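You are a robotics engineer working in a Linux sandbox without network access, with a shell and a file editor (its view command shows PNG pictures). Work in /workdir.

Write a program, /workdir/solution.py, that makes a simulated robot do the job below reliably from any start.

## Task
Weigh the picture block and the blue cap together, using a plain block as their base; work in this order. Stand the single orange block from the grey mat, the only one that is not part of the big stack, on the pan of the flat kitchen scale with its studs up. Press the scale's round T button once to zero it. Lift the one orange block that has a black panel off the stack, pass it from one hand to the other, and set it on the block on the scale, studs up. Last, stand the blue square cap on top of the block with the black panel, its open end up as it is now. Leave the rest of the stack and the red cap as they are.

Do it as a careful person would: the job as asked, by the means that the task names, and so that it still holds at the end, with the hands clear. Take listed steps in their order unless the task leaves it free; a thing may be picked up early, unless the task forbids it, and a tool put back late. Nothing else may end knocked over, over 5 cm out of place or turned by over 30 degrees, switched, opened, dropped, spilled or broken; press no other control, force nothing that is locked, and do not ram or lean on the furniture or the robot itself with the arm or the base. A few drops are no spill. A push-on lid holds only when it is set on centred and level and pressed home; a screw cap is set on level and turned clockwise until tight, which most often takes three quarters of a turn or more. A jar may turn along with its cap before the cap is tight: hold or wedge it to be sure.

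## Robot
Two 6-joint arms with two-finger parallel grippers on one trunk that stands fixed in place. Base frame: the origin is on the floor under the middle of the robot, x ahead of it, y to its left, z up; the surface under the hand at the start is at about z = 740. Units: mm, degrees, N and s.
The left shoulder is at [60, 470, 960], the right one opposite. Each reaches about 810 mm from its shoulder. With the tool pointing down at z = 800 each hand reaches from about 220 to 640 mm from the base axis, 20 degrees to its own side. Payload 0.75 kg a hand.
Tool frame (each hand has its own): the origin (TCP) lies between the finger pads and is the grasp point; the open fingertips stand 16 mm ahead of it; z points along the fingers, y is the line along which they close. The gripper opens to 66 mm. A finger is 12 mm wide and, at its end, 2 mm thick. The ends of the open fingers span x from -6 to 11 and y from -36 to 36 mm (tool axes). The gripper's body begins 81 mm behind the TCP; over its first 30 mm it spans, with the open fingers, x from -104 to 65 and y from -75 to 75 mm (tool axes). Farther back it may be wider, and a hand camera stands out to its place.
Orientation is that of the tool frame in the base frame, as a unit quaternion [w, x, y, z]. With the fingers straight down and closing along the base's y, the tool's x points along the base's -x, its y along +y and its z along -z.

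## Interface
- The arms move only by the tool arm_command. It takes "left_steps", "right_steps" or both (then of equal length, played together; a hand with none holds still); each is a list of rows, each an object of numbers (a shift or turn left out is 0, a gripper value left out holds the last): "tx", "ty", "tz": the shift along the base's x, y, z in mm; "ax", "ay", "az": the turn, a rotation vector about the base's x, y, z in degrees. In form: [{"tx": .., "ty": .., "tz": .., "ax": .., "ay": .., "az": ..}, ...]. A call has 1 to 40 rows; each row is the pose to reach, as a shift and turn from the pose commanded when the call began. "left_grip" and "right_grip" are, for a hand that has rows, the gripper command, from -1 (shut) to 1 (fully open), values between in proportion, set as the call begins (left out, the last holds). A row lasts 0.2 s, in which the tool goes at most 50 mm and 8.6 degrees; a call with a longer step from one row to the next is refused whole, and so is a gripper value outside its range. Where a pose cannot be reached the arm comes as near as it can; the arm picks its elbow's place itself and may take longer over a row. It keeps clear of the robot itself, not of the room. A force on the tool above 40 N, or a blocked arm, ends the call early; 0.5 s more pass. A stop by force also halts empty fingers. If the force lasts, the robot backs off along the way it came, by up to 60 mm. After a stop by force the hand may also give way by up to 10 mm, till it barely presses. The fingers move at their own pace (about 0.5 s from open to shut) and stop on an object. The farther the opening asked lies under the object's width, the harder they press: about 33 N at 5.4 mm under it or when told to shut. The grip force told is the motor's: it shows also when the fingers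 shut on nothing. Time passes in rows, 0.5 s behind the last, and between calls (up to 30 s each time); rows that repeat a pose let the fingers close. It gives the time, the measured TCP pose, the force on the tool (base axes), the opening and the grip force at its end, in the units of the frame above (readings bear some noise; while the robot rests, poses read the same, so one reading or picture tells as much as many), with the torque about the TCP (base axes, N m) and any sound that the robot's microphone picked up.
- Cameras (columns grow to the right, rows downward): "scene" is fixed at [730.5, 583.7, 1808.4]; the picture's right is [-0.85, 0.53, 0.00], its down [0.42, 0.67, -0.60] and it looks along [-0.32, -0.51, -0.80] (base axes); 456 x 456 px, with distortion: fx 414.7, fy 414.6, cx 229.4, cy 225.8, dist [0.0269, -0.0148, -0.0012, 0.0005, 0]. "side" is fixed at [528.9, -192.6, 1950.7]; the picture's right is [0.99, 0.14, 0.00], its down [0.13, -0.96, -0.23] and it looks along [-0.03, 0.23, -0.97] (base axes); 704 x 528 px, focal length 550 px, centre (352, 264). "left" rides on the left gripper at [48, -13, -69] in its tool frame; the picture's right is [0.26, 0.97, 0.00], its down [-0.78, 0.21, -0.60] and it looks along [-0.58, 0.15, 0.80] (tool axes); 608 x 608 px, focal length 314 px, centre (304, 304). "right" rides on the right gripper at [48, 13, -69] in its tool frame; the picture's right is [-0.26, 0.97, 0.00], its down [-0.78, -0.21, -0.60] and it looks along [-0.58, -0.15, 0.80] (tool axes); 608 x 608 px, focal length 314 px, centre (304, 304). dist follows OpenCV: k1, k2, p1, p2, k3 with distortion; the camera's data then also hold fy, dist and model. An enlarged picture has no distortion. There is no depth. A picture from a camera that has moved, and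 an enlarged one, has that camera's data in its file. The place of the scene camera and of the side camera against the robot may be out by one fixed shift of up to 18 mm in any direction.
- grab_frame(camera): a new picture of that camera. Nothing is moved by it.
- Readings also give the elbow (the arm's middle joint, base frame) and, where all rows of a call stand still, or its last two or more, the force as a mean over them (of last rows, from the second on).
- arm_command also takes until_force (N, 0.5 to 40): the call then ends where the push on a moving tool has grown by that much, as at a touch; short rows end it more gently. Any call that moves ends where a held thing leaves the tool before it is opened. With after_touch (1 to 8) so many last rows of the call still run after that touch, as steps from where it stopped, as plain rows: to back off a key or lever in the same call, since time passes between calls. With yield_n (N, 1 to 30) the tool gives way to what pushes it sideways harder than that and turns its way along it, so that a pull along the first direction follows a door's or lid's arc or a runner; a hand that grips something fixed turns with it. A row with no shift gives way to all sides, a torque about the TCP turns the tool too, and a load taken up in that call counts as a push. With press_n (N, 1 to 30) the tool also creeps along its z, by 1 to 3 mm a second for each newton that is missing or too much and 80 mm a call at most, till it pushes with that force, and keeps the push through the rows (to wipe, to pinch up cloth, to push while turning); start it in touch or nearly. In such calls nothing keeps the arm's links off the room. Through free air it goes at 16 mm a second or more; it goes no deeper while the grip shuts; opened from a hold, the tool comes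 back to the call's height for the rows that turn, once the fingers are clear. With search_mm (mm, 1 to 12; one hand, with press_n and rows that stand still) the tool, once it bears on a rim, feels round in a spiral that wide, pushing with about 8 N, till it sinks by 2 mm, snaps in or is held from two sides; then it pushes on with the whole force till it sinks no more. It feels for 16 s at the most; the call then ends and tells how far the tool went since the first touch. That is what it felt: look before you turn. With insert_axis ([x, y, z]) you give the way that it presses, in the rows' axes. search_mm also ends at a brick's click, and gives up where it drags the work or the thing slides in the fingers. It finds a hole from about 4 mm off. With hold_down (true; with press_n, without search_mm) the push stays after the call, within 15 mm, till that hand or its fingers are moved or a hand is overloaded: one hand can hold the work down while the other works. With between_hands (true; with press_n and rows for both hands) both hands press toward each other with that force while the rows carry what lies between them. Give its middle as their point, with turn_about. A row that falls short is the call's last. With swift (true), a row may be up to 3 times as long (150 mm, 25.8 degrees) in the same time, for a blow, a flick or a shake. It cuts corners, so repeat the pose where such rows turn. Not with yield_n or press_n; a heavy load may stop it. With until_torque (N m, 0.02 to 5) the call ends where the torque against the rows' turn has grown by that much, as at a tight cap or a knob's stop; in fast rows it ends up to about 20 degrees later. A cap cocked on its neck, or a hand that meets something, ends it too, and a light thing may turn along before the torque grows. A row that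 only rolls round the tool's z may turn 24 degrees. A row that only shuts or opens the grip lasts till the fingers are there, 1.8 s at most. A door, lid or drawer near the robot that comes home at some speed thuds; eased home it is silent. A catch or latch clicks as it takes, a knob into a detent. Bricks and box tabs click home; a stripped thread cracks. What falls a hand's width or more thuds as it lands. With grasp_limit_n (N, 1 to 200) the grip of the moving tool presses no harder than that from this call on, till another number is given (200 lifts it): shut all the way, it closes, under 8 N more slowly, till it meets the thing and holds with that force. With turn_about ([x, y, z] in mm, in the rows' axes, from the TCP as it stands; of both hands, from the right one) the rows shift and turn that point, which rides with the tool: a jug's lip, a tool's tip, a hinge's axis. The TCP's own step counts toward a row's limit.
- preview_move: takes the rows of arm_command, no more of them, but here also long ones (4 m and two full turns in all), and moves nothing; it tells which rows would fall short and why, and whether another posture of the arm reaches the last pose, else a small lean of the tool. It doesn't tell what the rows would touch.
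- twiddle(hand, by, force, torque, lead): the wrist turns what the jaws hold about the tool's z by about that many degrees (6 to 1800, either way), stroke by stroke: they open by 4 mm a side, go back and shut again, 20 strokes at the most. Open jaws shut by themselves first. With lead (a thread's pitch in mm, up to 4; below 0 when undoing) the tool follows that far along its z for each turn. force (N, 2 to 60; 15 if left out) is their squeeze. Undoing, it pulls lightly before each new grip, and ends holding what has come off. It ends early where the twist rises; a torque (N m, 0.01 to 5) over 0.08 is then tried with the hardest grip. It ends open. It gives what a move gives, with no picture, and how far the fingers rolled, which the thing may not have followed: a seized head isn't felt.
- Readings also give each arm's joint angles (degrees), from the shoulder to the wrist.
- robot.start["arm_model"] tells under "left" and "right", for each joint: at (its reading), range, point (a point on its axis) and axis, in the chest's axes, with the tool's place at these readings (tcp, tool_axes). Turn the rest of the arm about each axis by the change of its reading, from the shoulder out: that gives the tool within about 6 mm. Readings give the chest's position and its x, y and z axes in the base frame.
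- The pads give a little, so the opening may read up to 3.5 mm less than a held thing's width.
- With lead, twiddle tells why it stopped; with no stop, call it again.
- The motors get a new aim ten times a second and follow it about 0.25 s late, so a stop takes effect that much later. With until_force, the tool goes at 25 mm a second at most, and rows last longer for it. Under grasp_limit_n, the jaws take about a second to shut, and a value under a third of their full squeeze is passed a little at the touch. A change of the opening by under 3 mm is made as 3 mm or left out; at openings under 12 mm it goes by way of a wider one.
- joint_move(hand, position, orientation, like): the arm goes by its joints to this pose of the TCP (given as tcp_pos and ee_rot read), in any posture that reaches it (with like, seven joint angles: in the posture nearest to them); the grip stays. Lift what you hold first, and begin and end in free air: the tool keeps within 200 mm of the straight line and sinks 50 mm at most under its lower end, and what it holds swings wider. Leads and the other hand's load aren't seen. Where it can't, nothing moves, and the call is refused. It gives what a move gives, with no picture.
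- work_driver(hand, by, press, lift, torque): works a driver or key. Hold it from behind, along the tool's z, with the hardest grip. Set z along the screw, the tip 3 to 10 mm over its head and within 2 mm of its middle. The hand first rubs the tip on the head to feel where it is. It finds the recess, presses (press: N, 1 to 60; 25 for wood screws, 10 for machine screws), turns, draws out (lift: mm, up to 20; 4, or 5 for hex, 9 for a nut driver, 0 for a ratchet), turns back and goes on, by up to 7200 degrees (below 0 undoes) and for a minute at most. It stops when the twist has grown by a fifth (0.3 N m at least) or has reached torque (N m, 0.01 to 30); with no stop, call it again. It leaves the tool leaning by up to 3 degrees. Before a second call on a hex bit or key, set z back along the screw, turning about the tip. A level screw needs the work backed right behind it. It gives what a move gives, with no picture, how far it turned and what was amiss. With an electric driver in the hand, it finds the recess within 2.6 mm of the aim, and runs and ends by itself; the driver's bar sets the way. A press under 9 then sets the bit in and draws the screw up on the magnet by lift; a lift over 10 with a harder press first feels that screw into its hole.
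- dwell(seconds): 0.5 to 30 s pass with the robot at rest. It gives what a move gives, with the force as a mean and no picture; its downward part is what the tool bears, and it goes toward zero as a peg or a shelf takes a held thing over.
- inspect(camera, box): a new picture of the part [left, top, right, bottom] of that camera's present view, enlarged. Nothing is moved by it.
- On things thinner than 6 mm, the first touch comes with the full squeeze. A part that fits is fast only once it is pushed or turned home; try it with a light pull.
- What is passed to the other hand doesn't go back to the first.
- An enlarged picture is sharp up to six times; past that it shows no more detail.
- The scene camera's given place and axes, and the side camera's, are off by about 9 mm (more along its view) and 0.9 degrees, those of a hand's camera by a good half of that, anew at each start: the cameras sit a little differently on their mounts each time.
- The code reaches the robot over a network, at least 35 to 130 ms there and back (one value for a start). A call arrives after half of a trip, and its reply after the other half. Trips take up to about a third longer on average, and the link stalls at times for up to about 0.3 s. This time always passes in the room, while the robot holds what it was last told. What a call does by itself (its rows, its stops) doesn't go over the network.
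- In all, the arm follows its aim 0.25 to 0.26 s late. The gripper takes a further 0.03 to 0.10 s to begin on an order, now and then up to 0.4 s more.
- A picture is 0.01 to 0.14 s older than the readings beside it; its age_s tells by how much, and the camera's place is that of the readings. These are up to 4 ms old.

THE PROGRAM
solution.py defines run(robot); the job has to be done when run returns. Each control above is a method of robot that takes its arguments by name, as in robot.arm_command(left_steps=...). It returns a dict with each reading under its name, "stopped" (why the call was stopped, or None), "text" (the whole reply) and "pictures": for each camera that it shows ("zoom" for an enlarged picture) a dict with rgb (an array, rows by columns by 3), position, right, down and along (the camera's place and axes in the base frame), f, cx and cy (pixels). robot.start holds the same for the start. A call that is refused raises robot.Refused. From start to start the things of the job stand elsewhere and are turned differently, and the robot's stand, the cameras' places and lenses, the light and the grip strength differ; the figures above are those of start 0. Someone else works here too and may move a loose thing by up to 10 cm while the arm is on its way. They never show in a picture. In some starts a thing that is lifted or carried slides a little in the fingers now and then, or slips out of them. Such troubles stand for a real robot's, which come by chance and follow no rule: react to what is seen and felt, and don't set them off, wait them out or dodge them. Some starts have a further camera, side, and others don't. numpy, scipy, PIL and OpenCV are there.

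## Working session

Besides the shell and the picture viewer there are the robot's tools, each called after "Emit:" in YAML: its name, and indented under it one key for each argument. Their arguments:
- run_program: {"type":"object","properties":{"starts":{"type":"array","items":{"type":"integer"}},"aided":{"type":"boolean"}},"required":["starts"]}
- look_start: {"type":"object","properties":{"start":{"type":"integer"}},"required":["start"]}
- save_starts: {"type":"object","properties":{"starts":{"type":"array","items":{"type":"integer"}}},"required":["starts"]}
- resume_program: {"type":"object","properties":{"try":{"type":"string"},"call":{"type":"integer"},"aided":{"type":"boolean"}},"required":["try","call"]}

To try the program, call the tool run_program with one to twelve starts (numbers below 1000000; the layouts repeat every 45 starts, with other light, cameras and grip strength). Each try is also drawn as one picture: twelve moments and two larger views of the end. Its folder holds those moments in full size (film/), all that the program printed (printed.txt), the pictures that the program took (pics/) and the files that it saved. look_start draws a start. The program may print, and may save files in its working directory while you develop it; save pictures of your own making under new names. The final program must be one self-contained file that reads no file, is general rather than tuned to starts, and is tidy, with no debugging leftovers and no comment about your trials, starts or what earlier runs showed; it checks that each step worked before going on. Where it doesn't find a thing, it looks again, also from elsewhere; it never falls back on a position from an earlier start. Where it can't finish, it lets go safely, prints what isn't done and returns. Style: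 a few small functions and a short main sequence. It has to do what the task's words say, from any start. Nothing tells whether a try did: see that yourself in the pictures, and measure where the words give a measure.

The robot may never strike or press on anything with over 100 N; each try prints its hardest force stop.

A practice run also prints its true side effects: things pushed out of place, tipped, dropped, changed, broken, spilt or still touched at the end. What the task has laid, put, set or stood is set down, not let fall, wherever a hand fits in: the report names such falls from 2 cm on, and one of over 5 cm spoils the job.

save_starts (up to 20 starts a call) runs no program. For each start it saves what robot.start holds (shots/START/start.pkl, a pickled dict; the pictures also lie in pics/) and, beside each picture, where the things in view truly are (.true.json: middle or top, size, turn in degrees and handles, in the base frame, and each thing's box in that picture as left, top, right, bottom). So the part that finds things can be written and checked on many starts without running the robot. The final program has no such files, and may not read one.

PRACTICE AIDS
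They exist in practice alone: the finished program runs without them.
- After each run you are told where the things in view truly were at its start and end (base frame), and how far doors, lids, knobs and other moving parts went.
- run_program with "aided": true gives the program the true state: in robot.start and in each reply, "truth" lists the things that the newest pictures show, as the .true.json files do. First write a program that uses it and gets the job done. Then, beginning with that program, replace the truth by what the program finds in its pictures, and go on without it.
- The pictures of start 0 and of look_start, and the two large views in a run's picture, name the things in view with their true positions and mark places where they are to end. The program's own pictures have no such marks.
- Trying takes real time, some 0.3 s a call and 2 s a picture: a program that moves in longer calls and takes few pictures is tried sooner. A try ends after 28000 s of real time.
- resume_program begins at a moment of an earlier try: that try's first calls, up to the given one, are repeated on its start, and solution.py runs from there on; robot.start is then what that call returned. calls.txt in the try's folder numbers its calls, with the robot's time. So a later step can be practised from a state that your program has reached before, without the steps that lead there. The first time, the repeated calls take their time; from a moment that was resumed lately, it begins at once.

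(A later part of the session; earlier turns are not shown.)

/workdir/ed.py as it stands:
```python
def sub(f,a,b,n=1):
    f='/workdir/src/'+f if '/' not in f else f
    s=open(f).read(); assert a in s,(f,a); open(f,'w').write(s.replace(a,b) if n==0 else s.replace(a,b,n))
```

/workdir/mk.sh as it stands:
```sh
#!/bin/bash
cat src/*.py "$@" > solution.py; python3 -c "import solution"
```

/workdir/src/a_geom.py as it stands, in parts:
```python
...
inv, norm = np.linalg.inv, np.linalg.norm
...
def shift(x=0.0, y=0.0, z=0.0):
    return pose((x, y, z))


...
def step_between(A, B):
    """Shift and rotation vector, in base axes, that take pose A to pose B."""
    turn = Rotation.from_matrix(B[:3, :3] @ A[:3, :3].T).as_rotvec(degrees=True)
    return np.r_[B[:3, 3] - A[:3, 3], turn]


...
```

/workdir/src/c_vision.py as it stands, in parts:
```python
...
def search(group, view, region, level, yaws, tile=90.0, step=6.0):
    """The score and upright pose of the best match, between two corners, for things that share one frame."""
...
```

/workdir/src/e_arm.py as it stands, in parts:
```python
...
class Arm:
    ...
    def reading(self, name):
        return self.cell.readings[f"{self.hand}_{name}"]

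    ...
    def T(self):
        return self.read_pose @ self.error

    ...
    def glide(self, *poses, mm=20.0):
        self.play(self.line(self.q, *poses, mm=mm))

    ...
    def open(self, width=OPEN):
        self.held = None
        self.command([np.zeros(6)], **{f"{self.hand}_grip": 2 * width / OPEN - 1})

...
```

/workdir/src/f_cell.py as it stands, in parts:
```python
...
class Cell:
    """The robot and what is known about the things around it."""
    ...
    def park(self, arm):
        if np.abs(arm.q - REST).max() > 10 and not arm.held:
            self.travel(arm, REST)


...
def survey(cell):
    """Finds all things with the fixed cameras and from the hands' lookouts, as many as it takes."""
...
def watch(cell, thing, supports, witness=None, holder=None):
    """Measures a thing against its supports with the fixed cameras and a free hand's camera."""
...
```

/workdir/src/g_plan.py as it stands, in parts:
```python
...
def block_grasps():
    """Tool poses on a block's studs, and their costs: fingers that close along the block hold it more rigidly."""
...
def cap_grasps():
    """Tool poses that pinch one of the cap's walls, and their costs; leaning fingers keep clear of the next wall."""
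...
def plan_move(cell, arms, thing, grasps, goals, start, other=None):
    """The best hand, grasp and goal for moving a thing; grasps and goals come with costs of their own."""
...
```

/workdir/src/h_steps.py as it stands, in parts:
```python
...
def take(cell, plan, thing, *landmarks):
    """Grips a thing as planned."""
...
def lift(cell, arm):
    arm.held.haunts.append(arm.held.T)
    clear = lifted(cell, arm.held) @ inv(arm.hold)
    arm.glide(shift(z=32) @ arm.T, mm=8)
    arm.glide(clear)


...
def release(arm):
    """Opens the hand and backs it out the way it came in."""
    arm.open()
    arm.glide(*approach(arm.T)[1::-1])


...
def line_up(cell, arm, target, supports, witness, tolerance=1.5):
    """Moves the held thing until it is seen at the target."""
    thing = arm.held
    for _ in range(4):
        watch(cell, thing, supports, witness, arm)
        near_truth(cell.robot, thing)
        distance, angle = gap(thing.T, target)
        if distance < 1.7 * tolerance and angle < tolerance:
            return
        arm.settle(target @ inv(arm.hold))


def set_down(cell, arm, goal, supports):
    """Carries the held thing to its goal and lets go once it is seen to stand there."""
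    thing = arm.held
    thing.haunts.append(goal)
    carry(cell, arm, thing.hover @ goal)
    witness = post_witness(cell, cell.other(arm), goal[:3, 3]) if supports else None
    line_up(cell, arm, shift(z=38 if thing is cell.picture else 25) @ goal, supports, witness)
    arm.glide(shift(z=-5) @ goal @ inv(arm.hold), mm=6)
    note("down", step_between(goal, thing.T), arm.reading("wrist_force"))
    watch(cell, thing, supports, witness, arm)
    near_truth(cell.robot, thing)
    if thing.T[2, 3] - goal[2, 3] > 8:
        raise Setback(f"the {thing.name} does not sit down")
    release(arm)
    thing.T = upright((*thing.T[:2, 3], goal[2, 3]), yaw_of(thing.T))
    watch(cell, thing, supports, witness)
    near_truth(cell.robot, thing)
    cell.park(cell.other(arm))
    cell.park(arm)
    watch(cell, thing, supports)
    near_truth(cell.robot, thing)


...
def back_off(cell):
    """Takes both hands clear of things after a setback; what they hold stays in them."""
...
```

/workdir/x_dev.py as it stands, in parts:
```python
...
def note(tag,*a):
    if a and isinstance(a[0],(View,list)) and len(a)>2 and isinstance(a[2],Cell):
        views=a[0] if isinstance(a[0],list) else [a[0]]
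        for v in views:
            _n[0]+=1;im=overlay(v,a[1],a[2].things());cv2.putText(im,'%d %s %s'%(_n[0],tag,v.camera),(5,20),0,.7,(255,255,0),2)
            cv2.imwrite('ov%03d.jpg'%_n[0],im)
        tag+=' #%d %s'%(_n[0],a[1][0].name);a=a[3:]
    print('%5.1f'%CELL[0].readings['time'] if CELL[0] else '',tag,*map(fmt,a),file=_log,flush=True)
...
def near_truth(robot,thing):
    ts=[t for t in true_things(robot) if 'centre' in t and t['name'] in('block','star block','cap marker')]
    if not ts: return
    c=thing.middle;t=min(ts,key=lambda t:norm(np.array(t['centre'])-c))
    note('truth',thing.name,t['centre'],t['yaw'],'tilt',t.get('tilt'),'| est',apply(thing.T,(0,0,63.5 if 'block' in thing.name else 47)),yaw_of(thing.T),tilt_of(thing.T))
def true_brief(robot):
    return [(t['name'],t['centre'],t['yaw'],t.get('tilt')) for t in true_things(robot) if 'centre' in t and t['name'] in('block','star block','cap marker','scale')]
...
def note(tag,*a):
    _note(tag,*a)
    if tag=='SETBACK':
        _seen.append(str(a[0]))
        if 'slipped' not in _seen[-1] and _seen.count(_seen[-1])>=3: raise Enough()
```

```bash
cd /workdir; grep -v "travel" runs/024_start11/log.txt | sed -n '/STEP pass_picture/,/SETBACK/p' | cut -c1-190; grep -h -B3 SETB runs/024_start15/log.txt | cut -c1-250
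cat > st.py <<'P'
import sys,re,glob,numpy as np
for d in sorted(sum((glob.glob('runs/%s*'%a) for a in sys.argv[1:]),[])):
    L=open(d+'/log.txt').read().split('\n');o={}
    w=[float(re.search(r'\(([\d.]+)',l)[1]) for l in L if ' watch ' in l]
    s=[float(re.search(r' (\d\.\d\d) \d+ \[',l)[1]) for l in L if ' sight ' in l]
    t=[int(re.search(r'tilt (\d+)',l)[1]) for l in L if ' truth ' in l and 'tilt None' not in l]
    g=[l.split()[2] for l in L if ' gripped ' in l]
    tr=[min(float(x) for x in [max(map(float,re.search(r'\((.*)\)',l)[1].split()))]) for l in L if ' travel ' in l]
    print(d[5:],'watch',sorted(w)[:3],'sight',sorted(s)[:2],'tilt',sorted(t)[-3:],'grip',' '.join(g),'room',min(tr),'setb',sum('SETBACK' in l for l in L),[l.split()[-1] for l in L if ' cpu ' in l])
P
python3 st.py 023 024
```

```text
105.2 STEP pass_picture
105.2 plan picture block 8.45 left [ -31.3   -0.3  112.7  -90.1  -26.8 -100.4] [470. -30. 860.] False
112.4 sight #18 picture block 0.96 112 [-0.9 -1.7 -5.  -2.2 -0.1 -0.4]
116.2 sight #19 picture block 0.93 76 [ 0.3 -0.7  0.9  0.1 -0.   0.1]
123.2 gripped 52.10 24.10 [-1.1  0.3 -0.8 -0.2  0.1 -0.2] [-0.7  0.1 -0.6 -0.1  0.1 -0.3]
125.9 carry 2.16 [ -30.1   18.3   85.7 -105.8  -28.   -80.2] [ -36.9   25.3   97.1 -100.7   35.3  -60.1] 1.10
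137.5 locate picture block (0.99)
137.5 watch #20 picture block (0.99) [ 1.7  7.1  2.7  4.2  1.5 -0.2] 6.34
137.5 truth picture block (469.00 -26.00 902.00) -165.00 tilt 5 | est [467.5 -27.5 904.9] -75.84 6.34
139.4 locate picture block (0.99)
139.4 watch #21 picture block (0.99) [ 0.9 -0.9 -0.6  0.1 -0.1  0.2] 0.15
139.4 truth picture block (472.00 -29.00 922.00) -165.00 tilt 1 | est [471.3 -31.1 923.3] -74.86 0.15
139.4 plan picture block 3.51 right [12.  34.6 68.1 69.8 88.6 76.9] [360.6 210.9 859.8] False
142.8 sight #22 picture block 0.90 160 [ 1.6 -5.1 -4.9  1.6 -1.   2.5]
146.2 sight #23 picture block 0.91 115 [-0.3 -0.1  0.7  0.  -0.5  0.2]
151.7 gripped 51.60 24.00 [-0.5  0.1 -1.2  0.   0.3  0. ] [ 0.2  0.2 -0.6  0.3  0.4  0.1]
157.9 STEP stand_picture
157.9 carry 1.10 [23.7 38.6 73.2 73.5 73.2 74.6] [ 56.1  38.7  58.9  63.3  34.1 110.7] 34.13
164.3 witness 1.43 [ 33.7  28.6 117.9 -60.9 107.8 -28.8]
167.4 locate picture block (0.94)
167.4 watch #25 picture block (0.94 0.95 0.91) [ -0.6 -10.3  -6.1  -4.4  -0.6  -0.3] 6.06
167.4 truth picture block (362.00 211.00 977.00) -180.00 tilt 6 | est [360.7 206.  977.5] -89.80 6.06
172.2 locate picture block (0.91)
172.2 watch #27 picture block (0.91 0.94 0.90) [-0.8  0.5  3.4 -0.9  0.1  0.2] 1.54
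172.2 truth picture block (360.00 214.00 961.00) -179.00 tilt 1 | est [358.9 211.4 962.2] -89.13 1.54
176.4 locate picture block (0.96)
176.4 watch #29 picture block (0.96 0.95 0.90) [-0.1 -0.3 -0.6  0.6 -0.1  0. ] 0.55
176.4 truth picture block (361.00 213.00 960.00) -179.00 tilt 0 | est [359.5 208.5 960. ] -89.60 0.55
180.7 locate picture block (0.97)
180.7 watch #31 picture block (0.97 0.94 0.89) [ 0.1 -1.5  0.5 -1.6  0.2 -0.1] 1.95
180.7 truth picture block (363.00 215.00 957.00) -180.00 tilt 1 | est [361.8 211.6 958.7] -90.11 1.95
186.4 down [-2.6  0.4  8.9  1.1 -0.8  0.2] (1.20 2.30 4.50)
186.4 locate picture block (0.96)
186.4 watch #33 picture block (0.96 0.93 0.92) [-0.7  0.3  1.2  1.1  0.3 -0. ] 2.24
186.4 truth picture block (358.00 214.00 933.00) -179.00 tilt 2 | est [356.9 209.2 933.3] -89.34 2.24
186.4 SETBACK the picture block does not sit down ((block (362.00 215.00 821.00) 1.00 0) (star block (358.00 214.00 933.00) -179.00 2) (cap marker (372.00 -134.00 787.00) 63.00 0) (cap marke
192.0 STEP pass_picture
192.0 STEP stand_picture
192.0 carry 1.01 [55.5 41.1 67.8 92.7 32.  80.2] [55.6 38.5 63.  79.1 32.6 95.5] 31.99
195.0 witness 1.42 [ 33.7  28.4 118.3 -60.9 107.7 -28.6]
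198.1 locate picture block (0.96)
198.1 watch #36 picture block (0.96 0.96 0.94) [-0.5 -2.1 -3.7 -0.4 -0.8  0.2] 0.81
198.1 truth picture block (360.00 216.00 991.00) -179.00 tilt 1 | est [357.2 209.9 988.7] -88.92 0.81
202.9 locate picture block (0.98)
202.9 watch #38 picture block (0.98 0.94 0.87) [ 0.2 -1.4  3.7 -2.5  0.3  0.2] 2.65
202.9 truth picture block (362.00 215.00 960.00) -179.00 tilt 1 | est [359.7 210.7 961.9] -89.04 2.65
204.9 locate picture block (0.90)
204.9 watch #40 picture block (0.90 0.95 0.88) [-0.7  0.5 -1.3  2.4  0.1  0.1] 2.60
204.9 truth picture block (361.00 214.00 962.00) -179.00 tilt 2 | est [359.3 207.1 960.3] -89.62 2.60
209.2 locate picture block (0.94)
209.2 watch #42 picture block (0.94 0.93 0.90) [ 0.8 -0.  -1.  -0.9 -0.3 -0.3] 0.96
209.2 truth picture block (363.00 215.00 961.00) -179.00 tilt 2 | est [360.4 209.7 960.3] -89.69 0.96
211.9 down [ 0.1 -0.9 -1.6 -0.1 -0.  -0.2] (0.20 3.40 3.90)
211.9 locate picture block (0.91)
211.9 watch #44 picture block (0.91 0.92 0.92) [-0.1 -0.1  2.6 -0.4  0.5  0.1] 0.62
211.9 truth picture block (362.00 215.00 924.00) -180.00 tilt 0 | est [360.2 209.3 924. ] -89.80 0.62
215.1 locate picture block (0.99)
215.1 watch #46 picture block (0.99 0.92 0.80) [ 0.7 -0.6  0.3 -0.  -0.  -0.5] 0.03
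215.1 truth picture block (363.00 212.00 923.00) 180.00 tilt 0 | est [360.4 208.3 923.4] -90.28 0.03
222.2 locate picture block (0.87)
222.2 watch #47 picture block (0.87 0.89 0.95) [ 0.6  1.9 -0.2  0.  -0.  -0.1] 0.02
222.2 truth picture block (363.00 212.00 923.00) 180.00 tilt 0 | est [361.  210.2 923.2] -90.34 0.02
222.2 STEP stand_cap
222.2 plan blue cap 5.61 right [  45.4   13.4   91.2    0.    75.4 -113. ] [250.   0. 740.] True
241.6 sight #48 blue cap 0.98 122 [-3.9 -1.7  4.  -2.2 -3.2  8.1]
246.3 sight #49 blue cap 0.98 111 [13.7 -1.9 -4.4  1.   4.   0.3]
254.1 gripped 7.20 23.90 [ 0.8  0.7 -0.7 -0.1 -0.2  0.4] [ 1.   1.1 -0.6 -0.1 -0.3  0.3]
256.2 carry 0.57 [  46.4   21.2  100.3    0.3   57.1 -104.1] [  67.9   29.5   86.2    0.2   62.6 -104.3] 57.06
259.8 locate blue cap (0.94)
259.8 watch #50 blue cap (0.94) [-4.8 -3.8 -5.6  2.6 -0.9 -5.8] 3.46
259.8 truth blue cap (249.00 4.00 823.00) 85.00 tilt 1 | est [245.   -5.8 817.4] 84.34 3.46
261.0 locate blue cap (0.97)
261.0 watch #51 blue cap (0.97) [-2.3 -1.9 -3.2  0.2 -0.3  0.1] 0.70
261.0 truth blue cap (252.00 10.00 817.00) 91.00 tilt 3 | est [246.9  -1.6 808.5] 89.69 0.70
261.9 locate blue cap (0.98)
261.9 watch #52 blue cap (0.98) [-1.  -1.5 -2.7  0.2 -0.1  0.2] 0.30
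261.9 truth blue cap (256.00 12.00 820.00) 91.00 tilt 3 | est [249.3  -1.7 809.3] 90.49 0.30
262.9 locate blue cap (0.97)
262.9 watch #53 blue cap (0.97) [ 0.2  0.3  0.6 -0.1  0.1  0.1] 0.20
262.9 truth blue cap (257.00 13.00 823.00) 90.00 tilt 3 | est [250.4  -0.2 812.4] 89.93 0.20
264.8 down [ 0.   1.5 -4.5  0.3 -0.5  0.1] (0.70 1.10 4.70)
264.8 locate blue cap (0.98)
264.8 watch #54 blue cap (0.98) [-0.1 -0.5 -0.3 -0.2 -0.   0.1] 0.54
264.8 truth blue cap (256.00 14.00 792.00) 91.00 tilt 3 | est [249.5   0.9 782.2] 90.14 0.54
268.3 locate blue cap (0.97)
268.3 watch #55 blue cap (0.97) [ 1.6  5.5 -0.2  0.  -0.  -0.7] 0.00
268.3 truth blue cap (254.00 12.00 787.00) 91.00 tilt 0 | est [251.6   6.5 786.8] 89.45 0.00
271.5 locate blue cap (0.97)
271.5 watch #56 blue cap (0.97) [-0.  -0.2 -0.2  0.  -0.  -0. ] 0.01
271.5 truth blue cap (254.00 12.00 787.00) 91.00 tilt 0 | est [251.5   6.3 786.7] 89.43 0.01
271.5 plan blue cap 1.97 left [-76.2  17.5  87.5  15.3  71.8 100. ] [360.9 210.2 986.7] False
276.2 sight #57 blue cap 0.85 106 [ 1.   0.4 -0.8  0.2  0.1  0.9]
279.9 sight #58 blue cap 0.78 87 [-1.6 -0.2 -1.2 -0.1 -0.8 -0.2]
286.9 gripped 7.20 23.80 [-0.6 -0.1  0.4 -0.3 -0.1 -0.1] [-0.1  0.5 -1.1 -0.1  0.1 -0. ]
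289.2 carry 1.16 [-72.6  25.2  94.3  16.5  56.2  99.8] [-42.1  -5.8  88.2   9.1  86.4 139.2] 56.20
298.7 witness 1.25 [  93.9   10.   115.3 -116.8   57.5  -46.8]
302.6 locate blue cap (0.99)
302.6 watch #60 blue cap (0.99 0.92 0.64 0.83) [-1.8  1.1  1.4  0.4  0.8  0. ] 1.65
302.6 truth blue cap (361.00 206.00 1077.00) 90.00 tilt 2 | est [ 360.5  203.9 1077.4] 89.32 1.65
304.8 locate blue cap (0.95)
304.8 watch #62 blue cap (0.95 0.88 0.74 0.75) [ 0.3  0.6  0.4  0.2 -0.7  0.4] 0.67
304.8 truth blue cap (361.00 212.00 1058.00) 91.00 tilt 1 | est [ 360.7  209.9 1059.1] 90.02 0.67
307.1 down [-0.9  0.2  1.8 -0.8 -0.5  0.1] (5.20 -9.70 17.40)
307.1 locate blue cap (0.96)
307.1 watch #64 blue cap (0.96 0.85 0.74 0.81) [-0.9  0.1 -0.9  0.7  0.1 -0.1] 0.42
307.1 truth blue cap (360.00 213.00 1034.00) 90.00 tilt 1 | est [ 358.8  210.6 1034.6] 89.65 0.42
311.9 locate blue cap (0.99)
311.9 watch #66 blue cap (0.99 0.84 0.79 0.53) [ 0.2 -0.6  0.2  0.   0.  -0.1] 0.01
311.9 truth blue cap (360.00 212.00 1034.00) 90.00 tilt 0 | est [ 359.3  209.8 1033.9] 89.52 0.01
320.5 locate blue cap (1.00)
320.5 watch #67 blue cap (1.00 0.87 0.92 0.95) [-0.2  0.  -0.1  0.   0.   0.3] 0.02
320.5 truth blue cap (360.00 212.00 1034.00) 90.00 tilt 0 | est [ 359.   209.8 1033.8] 89.79 0.02
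320.5 cpu 43.97
213.3 travel right (35 35 35 35) 35
219.7 sight #39 blue cap 0.91 63 [ -3.2 -11.1   1.8  -1.2   1.7   7.1]
223.0 sight #40 blue cap 0.18 10 [-0.7 -2.4  3.4 -0.6  2.5  1.6]
223.0 SETBACK the blue cap is not where it was ((block (410.00 -35.00 821.00) 10.00 0) (star block (409.00 -35.00 923.00) -170.00 0) (cap marker (303.00 -451.00 787.00) 156.00 0) (scale (380.00 -37.00 749.00) -90.00 0))
023_start0 watch [0.46, 0.53, 0.54] sight [0.8, 0.84] tilt [6, 8, 12] grip 52.10 52.10 50.80 7.10 room 35.0 setb 2 ['78.93']
023_start25 watch [0.75, 0.78, 0.81] sight [0.91, 0.96] tilt [3, 8, 14] grip 51.90 51.00 50.50 51.30 7.20 room 35.0 setb 0 ['47.70']
023_start6 watch [0.67, 0.67, 0.69] sight [0.55, 0.72] tilt [3, 3, 5] grip 50.80 51.30 50.60 7.10 room 35.0 setb 0 ['47.26']
023_start7 watch [0.73, 0.75, 0.76] sight [0.55, 0.6] tilt [3, 4, 5] grip 51.80 51.30 51.30 7.10 room 35.0 setb 0 ['39.64']
023_start8 watch [0.55, 0.57, 0.58] sight [0.71, 0.93] tilt [2, 3, 3] grip 51.00 51.70 51.70 7.10 room 35.0 setb 0 ['43.41']
023_start9 watch [0.49, 0.49, 0.52] sight [0.76, 0.93] tilt [2, 2, 4] grip 51.50 51.80 52.00 52.90 7.40 room 26.17 setb 0 ['51.78']
024_start0 watch [0.78, 0.79, 0.82] sight [0.83, 0.92] tilt [3, 4, 8] grip 52.40 51.50 50.80 7.10 room 35.0 setb 0 ['32.55']
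024_start10 watch [0.73, 0.82, 0.83] sight [0.86, 0.91] tilt [1, 1, 7] grip 50.90 50.20 52.60 7.10 room 31.55 setb 0 ['29.19']
024_start11 watch [0.87, 0.89, 0.9] sight [0.78, 0.85] tilt [3, 5, 6] grip 52.10 52.10 51.60 7.20 7.20 room 19.78 setb 1 ['43.97']
024_start13 watch [0.66, 0.68, 0.68] sight [0.77, 0.88] tilt [5, 7, 11] grip 52.40 51.70 52.40 7.10 room 35.0 setb 0 ['38.98']
024_start14 watch [0.79, 0.82, 0.89] sight [0.7, 0.75] tilt [1, 1, 7] grip 51.20 51.70 51.70 7.30 room 35.0 setb 0 ['33.76']
024_start15 watch [0.81, 0.92, 0.93] sight [0.18, 0.65] tilt [1, 2, 6] grip 51.20 51.50 52.00 7.00 room 35.0 setb 1 ['41.82']
024_start16 watch [0.89, 0.9, 0.91] sight [0.84, 0.84] tilt [2, 3, 5] grip 52.40 51.70 52.10 7.20 room 35.0 setb 0 ['28.92']
024_start9 watch [0.65, 0.66, 0.71] sight [0.83, 0.93] tilt [1, 3, 4] grip 51.50 51.30 52.90 7.40 room 26.51 setb 0 ['39.86']
```

```bash
cd /workdir; python3 - <<'P'
from ed import sub
sub('h_steps.py','''    arm.glide(shift(z=-5) @ goal @ inv(arm.hold), mm=6)
    note("down", step_between(goal, thing.T), arm.reading("wrist_force"))
''','''    for depth in range(5, 24, 6):
        arm.glide(shift(z=-depth) @ goal @ inv(arm.hold), mm=6)
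        note("down", step_between(goal, thing.T), arm.reading("wrist_force"))
        if thing.T[2, 3] > goal[2, 3] - depth + 3:
            break
''')
sub('h_steps.py','''    watch(cell, thing, supports, witness, arm)
    near_truth(cell.robot, thing)
    if thing.T[2, 3] - goal[2, 3] > 8:
''','''    watch(cell, thing, supports, witness, arm)
    near_truth(cell.robot, thing)
    if thing.T[2, 3] - goal[2, 3] > (8 if witness else 20):
''')
P
cat > x9.py <<'P'
def run(robot):
    cell=Cell(robot);CELL[0]=cell;survey(cell);out=[]
    for k in range(14):
        thing=cell.cap if k%2 else cell.base;t0=None
        try:
            home=thing.T;cell.tried=[]
            plan=plan_move(cell,[cell.right,cell.left],thing,cap_grasps() if k%2 else block_grasps(),(home[None],[0]),home)
            take(cell,plan,thing);arm=plan.arm;t0=cell.readings['time'];T0=arm.T
            lift(cell,arm);arm.glide(shift(z=200)@T0,mm=10);arm.glide(shift(z=200,y=40)@T0,shift(z=200)@T0,mm=5);arm.glide(shift(z=50)@T0,mm=10)
            tb=[t for t in true_brief(robot) if t[1][2]>815 and t[1][2]<900 and t[1][1]<150]
            arm.glide(shift(z=-3)@T0,mm=8);release(arm);cell.park(arm);out.append('%s ok%s'%(thing.name[0],tb[0][3] if tb else '?'))
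        except Setback as e:
            h=arm.T[2,3]-T0[2,3] if t0 else 0;dt=cell.readings['time']-t0 if t0 else 0
            back_off(cell)
            tb=[t for t in true_brief(robot) if norm(np.array(t[1][:2])-home[:2,3])<200 and t[0]==('cap marker' if k%2 else 'block')]
            out.append('%s %.1fs h%d %s'%(str(e)[4:24],dt,h,[(np.round(np.array(t[1])-home[:3,3]).astype(int).tolist(),t[3]) for t in tb]))
            try: survey(cell)
            except Setback as e: out.append(str(e));break
    print(' | '.join(out))
P
./mk.sh x_dev.py x9.py
```

```text
(no output)
```

Emit:
run_program:
  starts: [0,24,25,4]
  aided: true

```text
start 0: the program ran to its end; ended at 537 s after 363 calls; force stops 0; side effects: none; picture: runs/025_start0/film.png
truly, at the start (base frame, mm): block middle [675.0, -210.0, 803.0], turned 135.0 degrees; scale pan top [398.0, -30.0, 758.0], turned -90.0 degrees; scale tare button middle [294.0, -85.0, 759.0], slid to -0.0 (shut 0.0, open 2.0); star block middle [744.0, 233.0, 962.0], turned -93.0 degrees; cap marker middle [350.0, -236.0, 787.0], turned 116.0 degrees
truly, at the end (base frame, mm): block middle [666.0, -217.0, 803.0], turned 137.0 degrees; scale pan top [398.0, -30.0, 758.0], turned -90.0 degrees; scale tare button middle [294.0, -85.0, 759.0], slid to -0.0 (shut 0.0, open 2.0); star block middle [744.0, 233.0, 962.0], turned -93.0 degrees; cap marker middle [368.0, -229.0, 787.0], turned 113.0 degrees
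truly, parts that move: scale tare button slides from 0 (shut) to 2 (open) mm: -0 at the start, -0 to -0 on the way, -0 at the end
p ok11 | b ok2 | p ok0 | b ok2 | p ok0 | b ok1 | p ok0 | b ok1 | p ok0 | b ok1 | plain block slipped  2.6s h37 [([-19, -13, 53], 0)] | b ok2 | p ok1 | b ok2

start 24: the program ran to its end; ended at 551 s after 364 calls; force stops 0; side effects: none; picture: runs/025_start24/film.png
truly, at the start (base frame, mm): block middle [641.0, -268.0, 803.0], turned 84.0 degrees; scale pan top [398.0, 88.0, 758.0], turned -90.0 degrees; scale tare button middle [294.0, 33.0, 759.0], slid to -0.0 (shut 0.0, open 2.0); star block middle [744.0, 233.0, 962.0], turned -93.0 degrees; cap marker middle [282.0, -115.0, 787.0], turned -92.0 degrees; cap marker middle [390.0, 308.0, 787.0], turned -90.0 degrees
truly, at the end (base frame, mm): block middle [637.0, -262.0, 803.0], turned 84.0 degrees; scale pan top [398.0, 88.0, 758.0], turned -90.0 degrees; scale tare button middle [294.0, 33.0, 759.0], slid to -0.0 (shut 0.0, open 2.0); star block middle [744.0, 233.0, 962.0], turned -93.0 degrees; cap marker middle [282.0, -108.0, 787.0], turned -94.0 degrees
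truly, parts that move: scale tare button slides from 0 (shut) to 2 (open) mm: -0 at the start, -0 to -0 on the way, -0 at the end
p ok1 | b ok1 | p ok1 | b ok1 | p ok1 | b ok1 | p ok0 | b ok2 | p ok0 | b ok0 | p ok1 | b ok1 | p ok0 | b ok1

start 25: the program ran to its end; ended at 531 s after 358 calls; force stops 0; side effects: none; picture: runs/025_start25/film.png
truly, at the start (base frame, mm): block middle [619.0, -177.0, 803.0], turned -137.0 degrees; scale pan top [398.0, 267.0, 758.0], turned -90.0 degrees; scale tare button middle [294.0, 212.0, 759.0], slid to -0.0 (shut 0.0, open 2.0); star block middle [744.0, 383.0, 962.0], turned -93.0 degrees; cap marker middle [257.0, 87.0, 787.0], turned -178.0 degrees
truly, at the end (base frame, mm): block middle [612.0, -180.0, 803.0], turned -136.0 degrees; scale pan top [398.0, 267.0, 758.0], turned -90.0 degrees; scale tare button middle [294.0, 212.0, 759.0], slid to -0.0 (shut 0.0, open 2.0); star block middle [744.0, 383.0, 962.0], turned -93.0 degrees; cap marker middle [269.0, 79.0, 787.0], turned -172.0 degrees
truly, parts that move: scale tare button slides from 0 (shut) to 2 (open) mm: -0 at the start, -0 to -0 on the way, -0 at the end
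p ok2 | b ok1 | p ok2 | b ok0 | p ok0 | b ok0 | p ok1 | b ok0 | p ok1 | b ok1 | p ok1 | b ok1 | p ok1 | b ok0

start 4: the program crashed; ended at 170 s after 126 calls; force stops 2, the hardest at 40 N; side effects: marker blue tipped; marker blue is still touched; picture: runs/025_start4/film.png
truly, at the start (base frame, mm): block middle [561.0, -322.0, 803.0], turned -10.0 degrees; scale pan top [348.0, -105.0, 758.0], turned -90.0 degrees; scale tare button middle [244.0, -160.0, 759.0], slid to -0.0 (shut 0.0, open 2.0); star block middle [694.0, 183.0, 962.0], turned -93.0 degrees; cap marker middle [382.0, -435.0, 787.0], turned 63.0 degrees
truly, at the end (base frame, mm): block middle [575.0, -329.0, 803.0], turned 1.0 degrees; scale pan top [348.0, -105.0, 758.0], turned -90.0 degrees; scale tare button middle [244.0, -160.0, 759.0], slid to -0.0 (shut 0.0, open 2.0); star block middle [694.0, 183.0, 962.0], turned -93.0 degrees; cap marker middle [518.0, -313.0, 953.0], turned -172.0 degrees; scale middle [330.0, -105.0, 749.0], turned -90.0 degrees; cap marker middle [340.0, 115.0, 787.0], turned -90.0 degrees
truly, parts that move: scale tare button slides from 0 (shut) to 2 (open) mm: -0 at the start, -0 to -0 on the way, -0 at the end
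Traceback (most recent call last):
  File "solution.py", line 1527, in run
    take(cell,plan,thing);arm=plan.arm;t0=cell.readings['time'];T0=arm.T
    ~~~~^^^^^^^^^^^^^^^^^
  File "solution.py", line 1239, in take
    reach(cell, plan, [thing, *landmarks])
    ~~~~~^^^^^^^^^^^^^^^^^^^^^^^^^^^^^^^^^
  File "solution.py", line 1229, in reach
    cell.travel(arm, plan.start)
    ~~~~~~~~~~~^^^^^^^^^^^^^^^^^
  File "solution.py", line 784, in travel
    arm.swing(q)
    ~~~~~~~~~^^^
  File "solution.py", line 620, in swing
    self.check(self.cell.robot.joint_move(hand=self.hand, position=T[:3, 3].tolist(), orientation=turn.tolist(),
               ~~~~~~~~~~~~~~~~~~~~~~~~~~^^^^^^^^^^^^^^^^^^^^^^^^^^^^^^^^^^^^^^^^^^^^^^^^^^^^^^^^^^^^^^^^^^^^^^^
Refused: it found no way there; nothing moved
```

```bash
cd /workdir; grep -v "locate" runs/025_start4/log.txt | cut -c1-170 | tail -32; grep lost runs/025*/log.txt | cut -c1-300; tail -32 runs/025_start4/calls.txt | tr '\n' ';'
```

```text
 65.4 plan blue cap 0.75 right [ -1.1  -5.  114.9   0.   70.1  26.4] [ 389.3 -439.7  739.2] False
 65.4 travel right (35 35 35 35) 35
 67.2 sight #7 blue cap 1.00 95 [-5.  -4.  -6.9 -2.9 -3.8  0.8]
 69.8 sight #8 blue cap 0.00 0 [0. 0. 0. 0. 0. 0.]
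 74.0 travel right (35 35 35 35) 35
 75.7 map #10 plain block ((1.00 308) (0.97 258) (0.94 234) (0.99 246) (0.93 348)) ([ 567.3 -325.3  740.3] [700.5 177.1 899.5] [ 301.6 -431.5  739.9] [348.1 109.9 739.5] 
 75.7 plan plain block 1.17 right [14.1 15.  83.1 -6.3 67.9 25.9] [ 567.3 -325.3  740.3] False
 75.7 travel right (35 35 35 35) 35
 80.3 sight #11 plain block 1.00 85 [ 5.8 -1.2 -0.6 -2.6 -1.5  0.2]
 83.6 sight #12 plain block 1.00 61 [ 0.8 -0.9  0.2  0.3  0.3  0.6]
 92.2 gripped 50.80 25.30 [ 0.9 -0.9 -0.5 -0.1 -0.1 -0.1] [ 2.1 -0.8  1.2 -0.1 -0.7 -0.2]
111.9 travel right (35 35 35 35) 35
114.8 plan blue cap 0.75 right [  4.9 -11.8 122.    0.   69.9 -56.4] [ 301.6 -431.5  739.9] False
114.8 travel right (35 35 35 35) 35
116.5 sight #13 blue cap 1.00 117 [ 4.  -4.   0.9 -2.5 -1.6  0.8]
119.1 sight #14 blue cap 0.92 77 [-5.8  1.3  3.5  0.5 -4.   0.9]
124.9 gripped 7.50 25.60 [-0.9 -0.  -0.4 -0.4 -0.1  0.3] [-1.  -0.1 -0.6 -0.5 -0.1  0.5]
142.7 map #16 plain block ((1.00 308) (0.97 258) (0.98 243) (0.97 363)) ([ 568.8 -324.4  740.9] [700.6 177.2 899.5] [348.1 110.  739.7] [ 338.6 -108.8  741.2])
142.7 plan plain block 1.13 right [12.2 13.9 86.   0.5 63.3 22.7] [ 568.8 -324.4  740.9] False
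142.7 travel right (-13.84 -13.84 -13.84 -13.84) -13.84
146.6 sight #17 plain block 0.85 39 [-4.8 -0.3 -1.1  2.1  0.5 -9. ]
150.1 map #19 plain block ((0.94 214) (0.97 259) (0.97 241) (0.96 362)) ([ 583.9 -333.4  740.6] [700.5 177.4 899.6] [348.1 110.  739.7] [ 338.9 -108.8  741.3])
150.1 plan blue cap 1.11 right [ 20.1   5.9  77.9  -7.9  77.  111.7] [ 590.4 -338.4  897.3] False
150.1 travel right (-14.07 -13.84 -13.84 -13.84) -13.84
155.3 sight #20 blue cap 0.54 7 [-6.4 -5.1  5.1 -1.8  0.9 -1. ]
156.9 map #22 plain block ((0.97 268) (0.97 259) (0.99 246) (0.96 361)) ([ 584.1 -333.5  740.1] [700.5 177.6 899.6] [348.1 110.  739.6] [ 338.6 -108.8  741.2])
156.9 plan plain block 2.37 right [  37.2    6.6  130.3 -109.9   33.3  -46.5] [ 584.1 -333.5  740.1] False
156.9 travel right (-27.16 -16.35 -23.78 -13.84) -13.84
167.4 sight #23 plain block 0.76 13 [ 1.5  1.9  1.1  0.9 -1.6  1.2]
168.8 map #25 plain block ((1.00 259) (0.97 258) (1.00 247) (0.97 365)) ([ 583.9 -333.4  739.8] [700.6 177.7 899.7] [348.1 110.  739.6] [ 338.7 -108.8  741.2])
168.8 plan blue cap 0.76 right [ 51.1 -18.  132.6 109.7 -45.3  95.7] [ 548.4 -324.2  912.2] False
168.8 travel right (-13.84 -13.84 -13.84 -13.84) -13.84
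runs/025_start0/log.txt:417.8 lost plain block [ 685.8 -205.6  787.2] 0.00 51.80 stopped in row 1 (right hand): the held thing left the tool; the commanded pose is now the measured one ()
94 141.5 s arm_command;95 142.7 s arm_command;96 142.9 s grab_frame;97 143.0 s grab_frame;98 143.1 s grab_frame;99 145.3 s joint_move;100 146.6 s joint_move;101 146.8 s grab_frame;102 148.6 s arm_command;103 150.1 s arm_command;104 150.2 s grab_frame;105 150.3 s grab_frame;106 150.4 s grab_frame;107 152.7 s joint_move;108 154.1 s joint_move;109 155.3 s joint_move;110 155.5 s grab_frame;111 156.9 s arm_command;112 157.1 s grab_frame;113 157.2 s grab_frame;114 157.4 s grab_frame;115 159.4 s joint_move;116 161.0 s joint_move;117 162.6 s joint_move;118 164.5 s joint_move;119 166.0 s joint_move;120 167.4 s joint_move;121 167.5 s grab_frame;122 168.8 s arm_command;123 168.9 s grab_frame;124 169.1 s grab_frame;125 169.2 s grab_frame;
```

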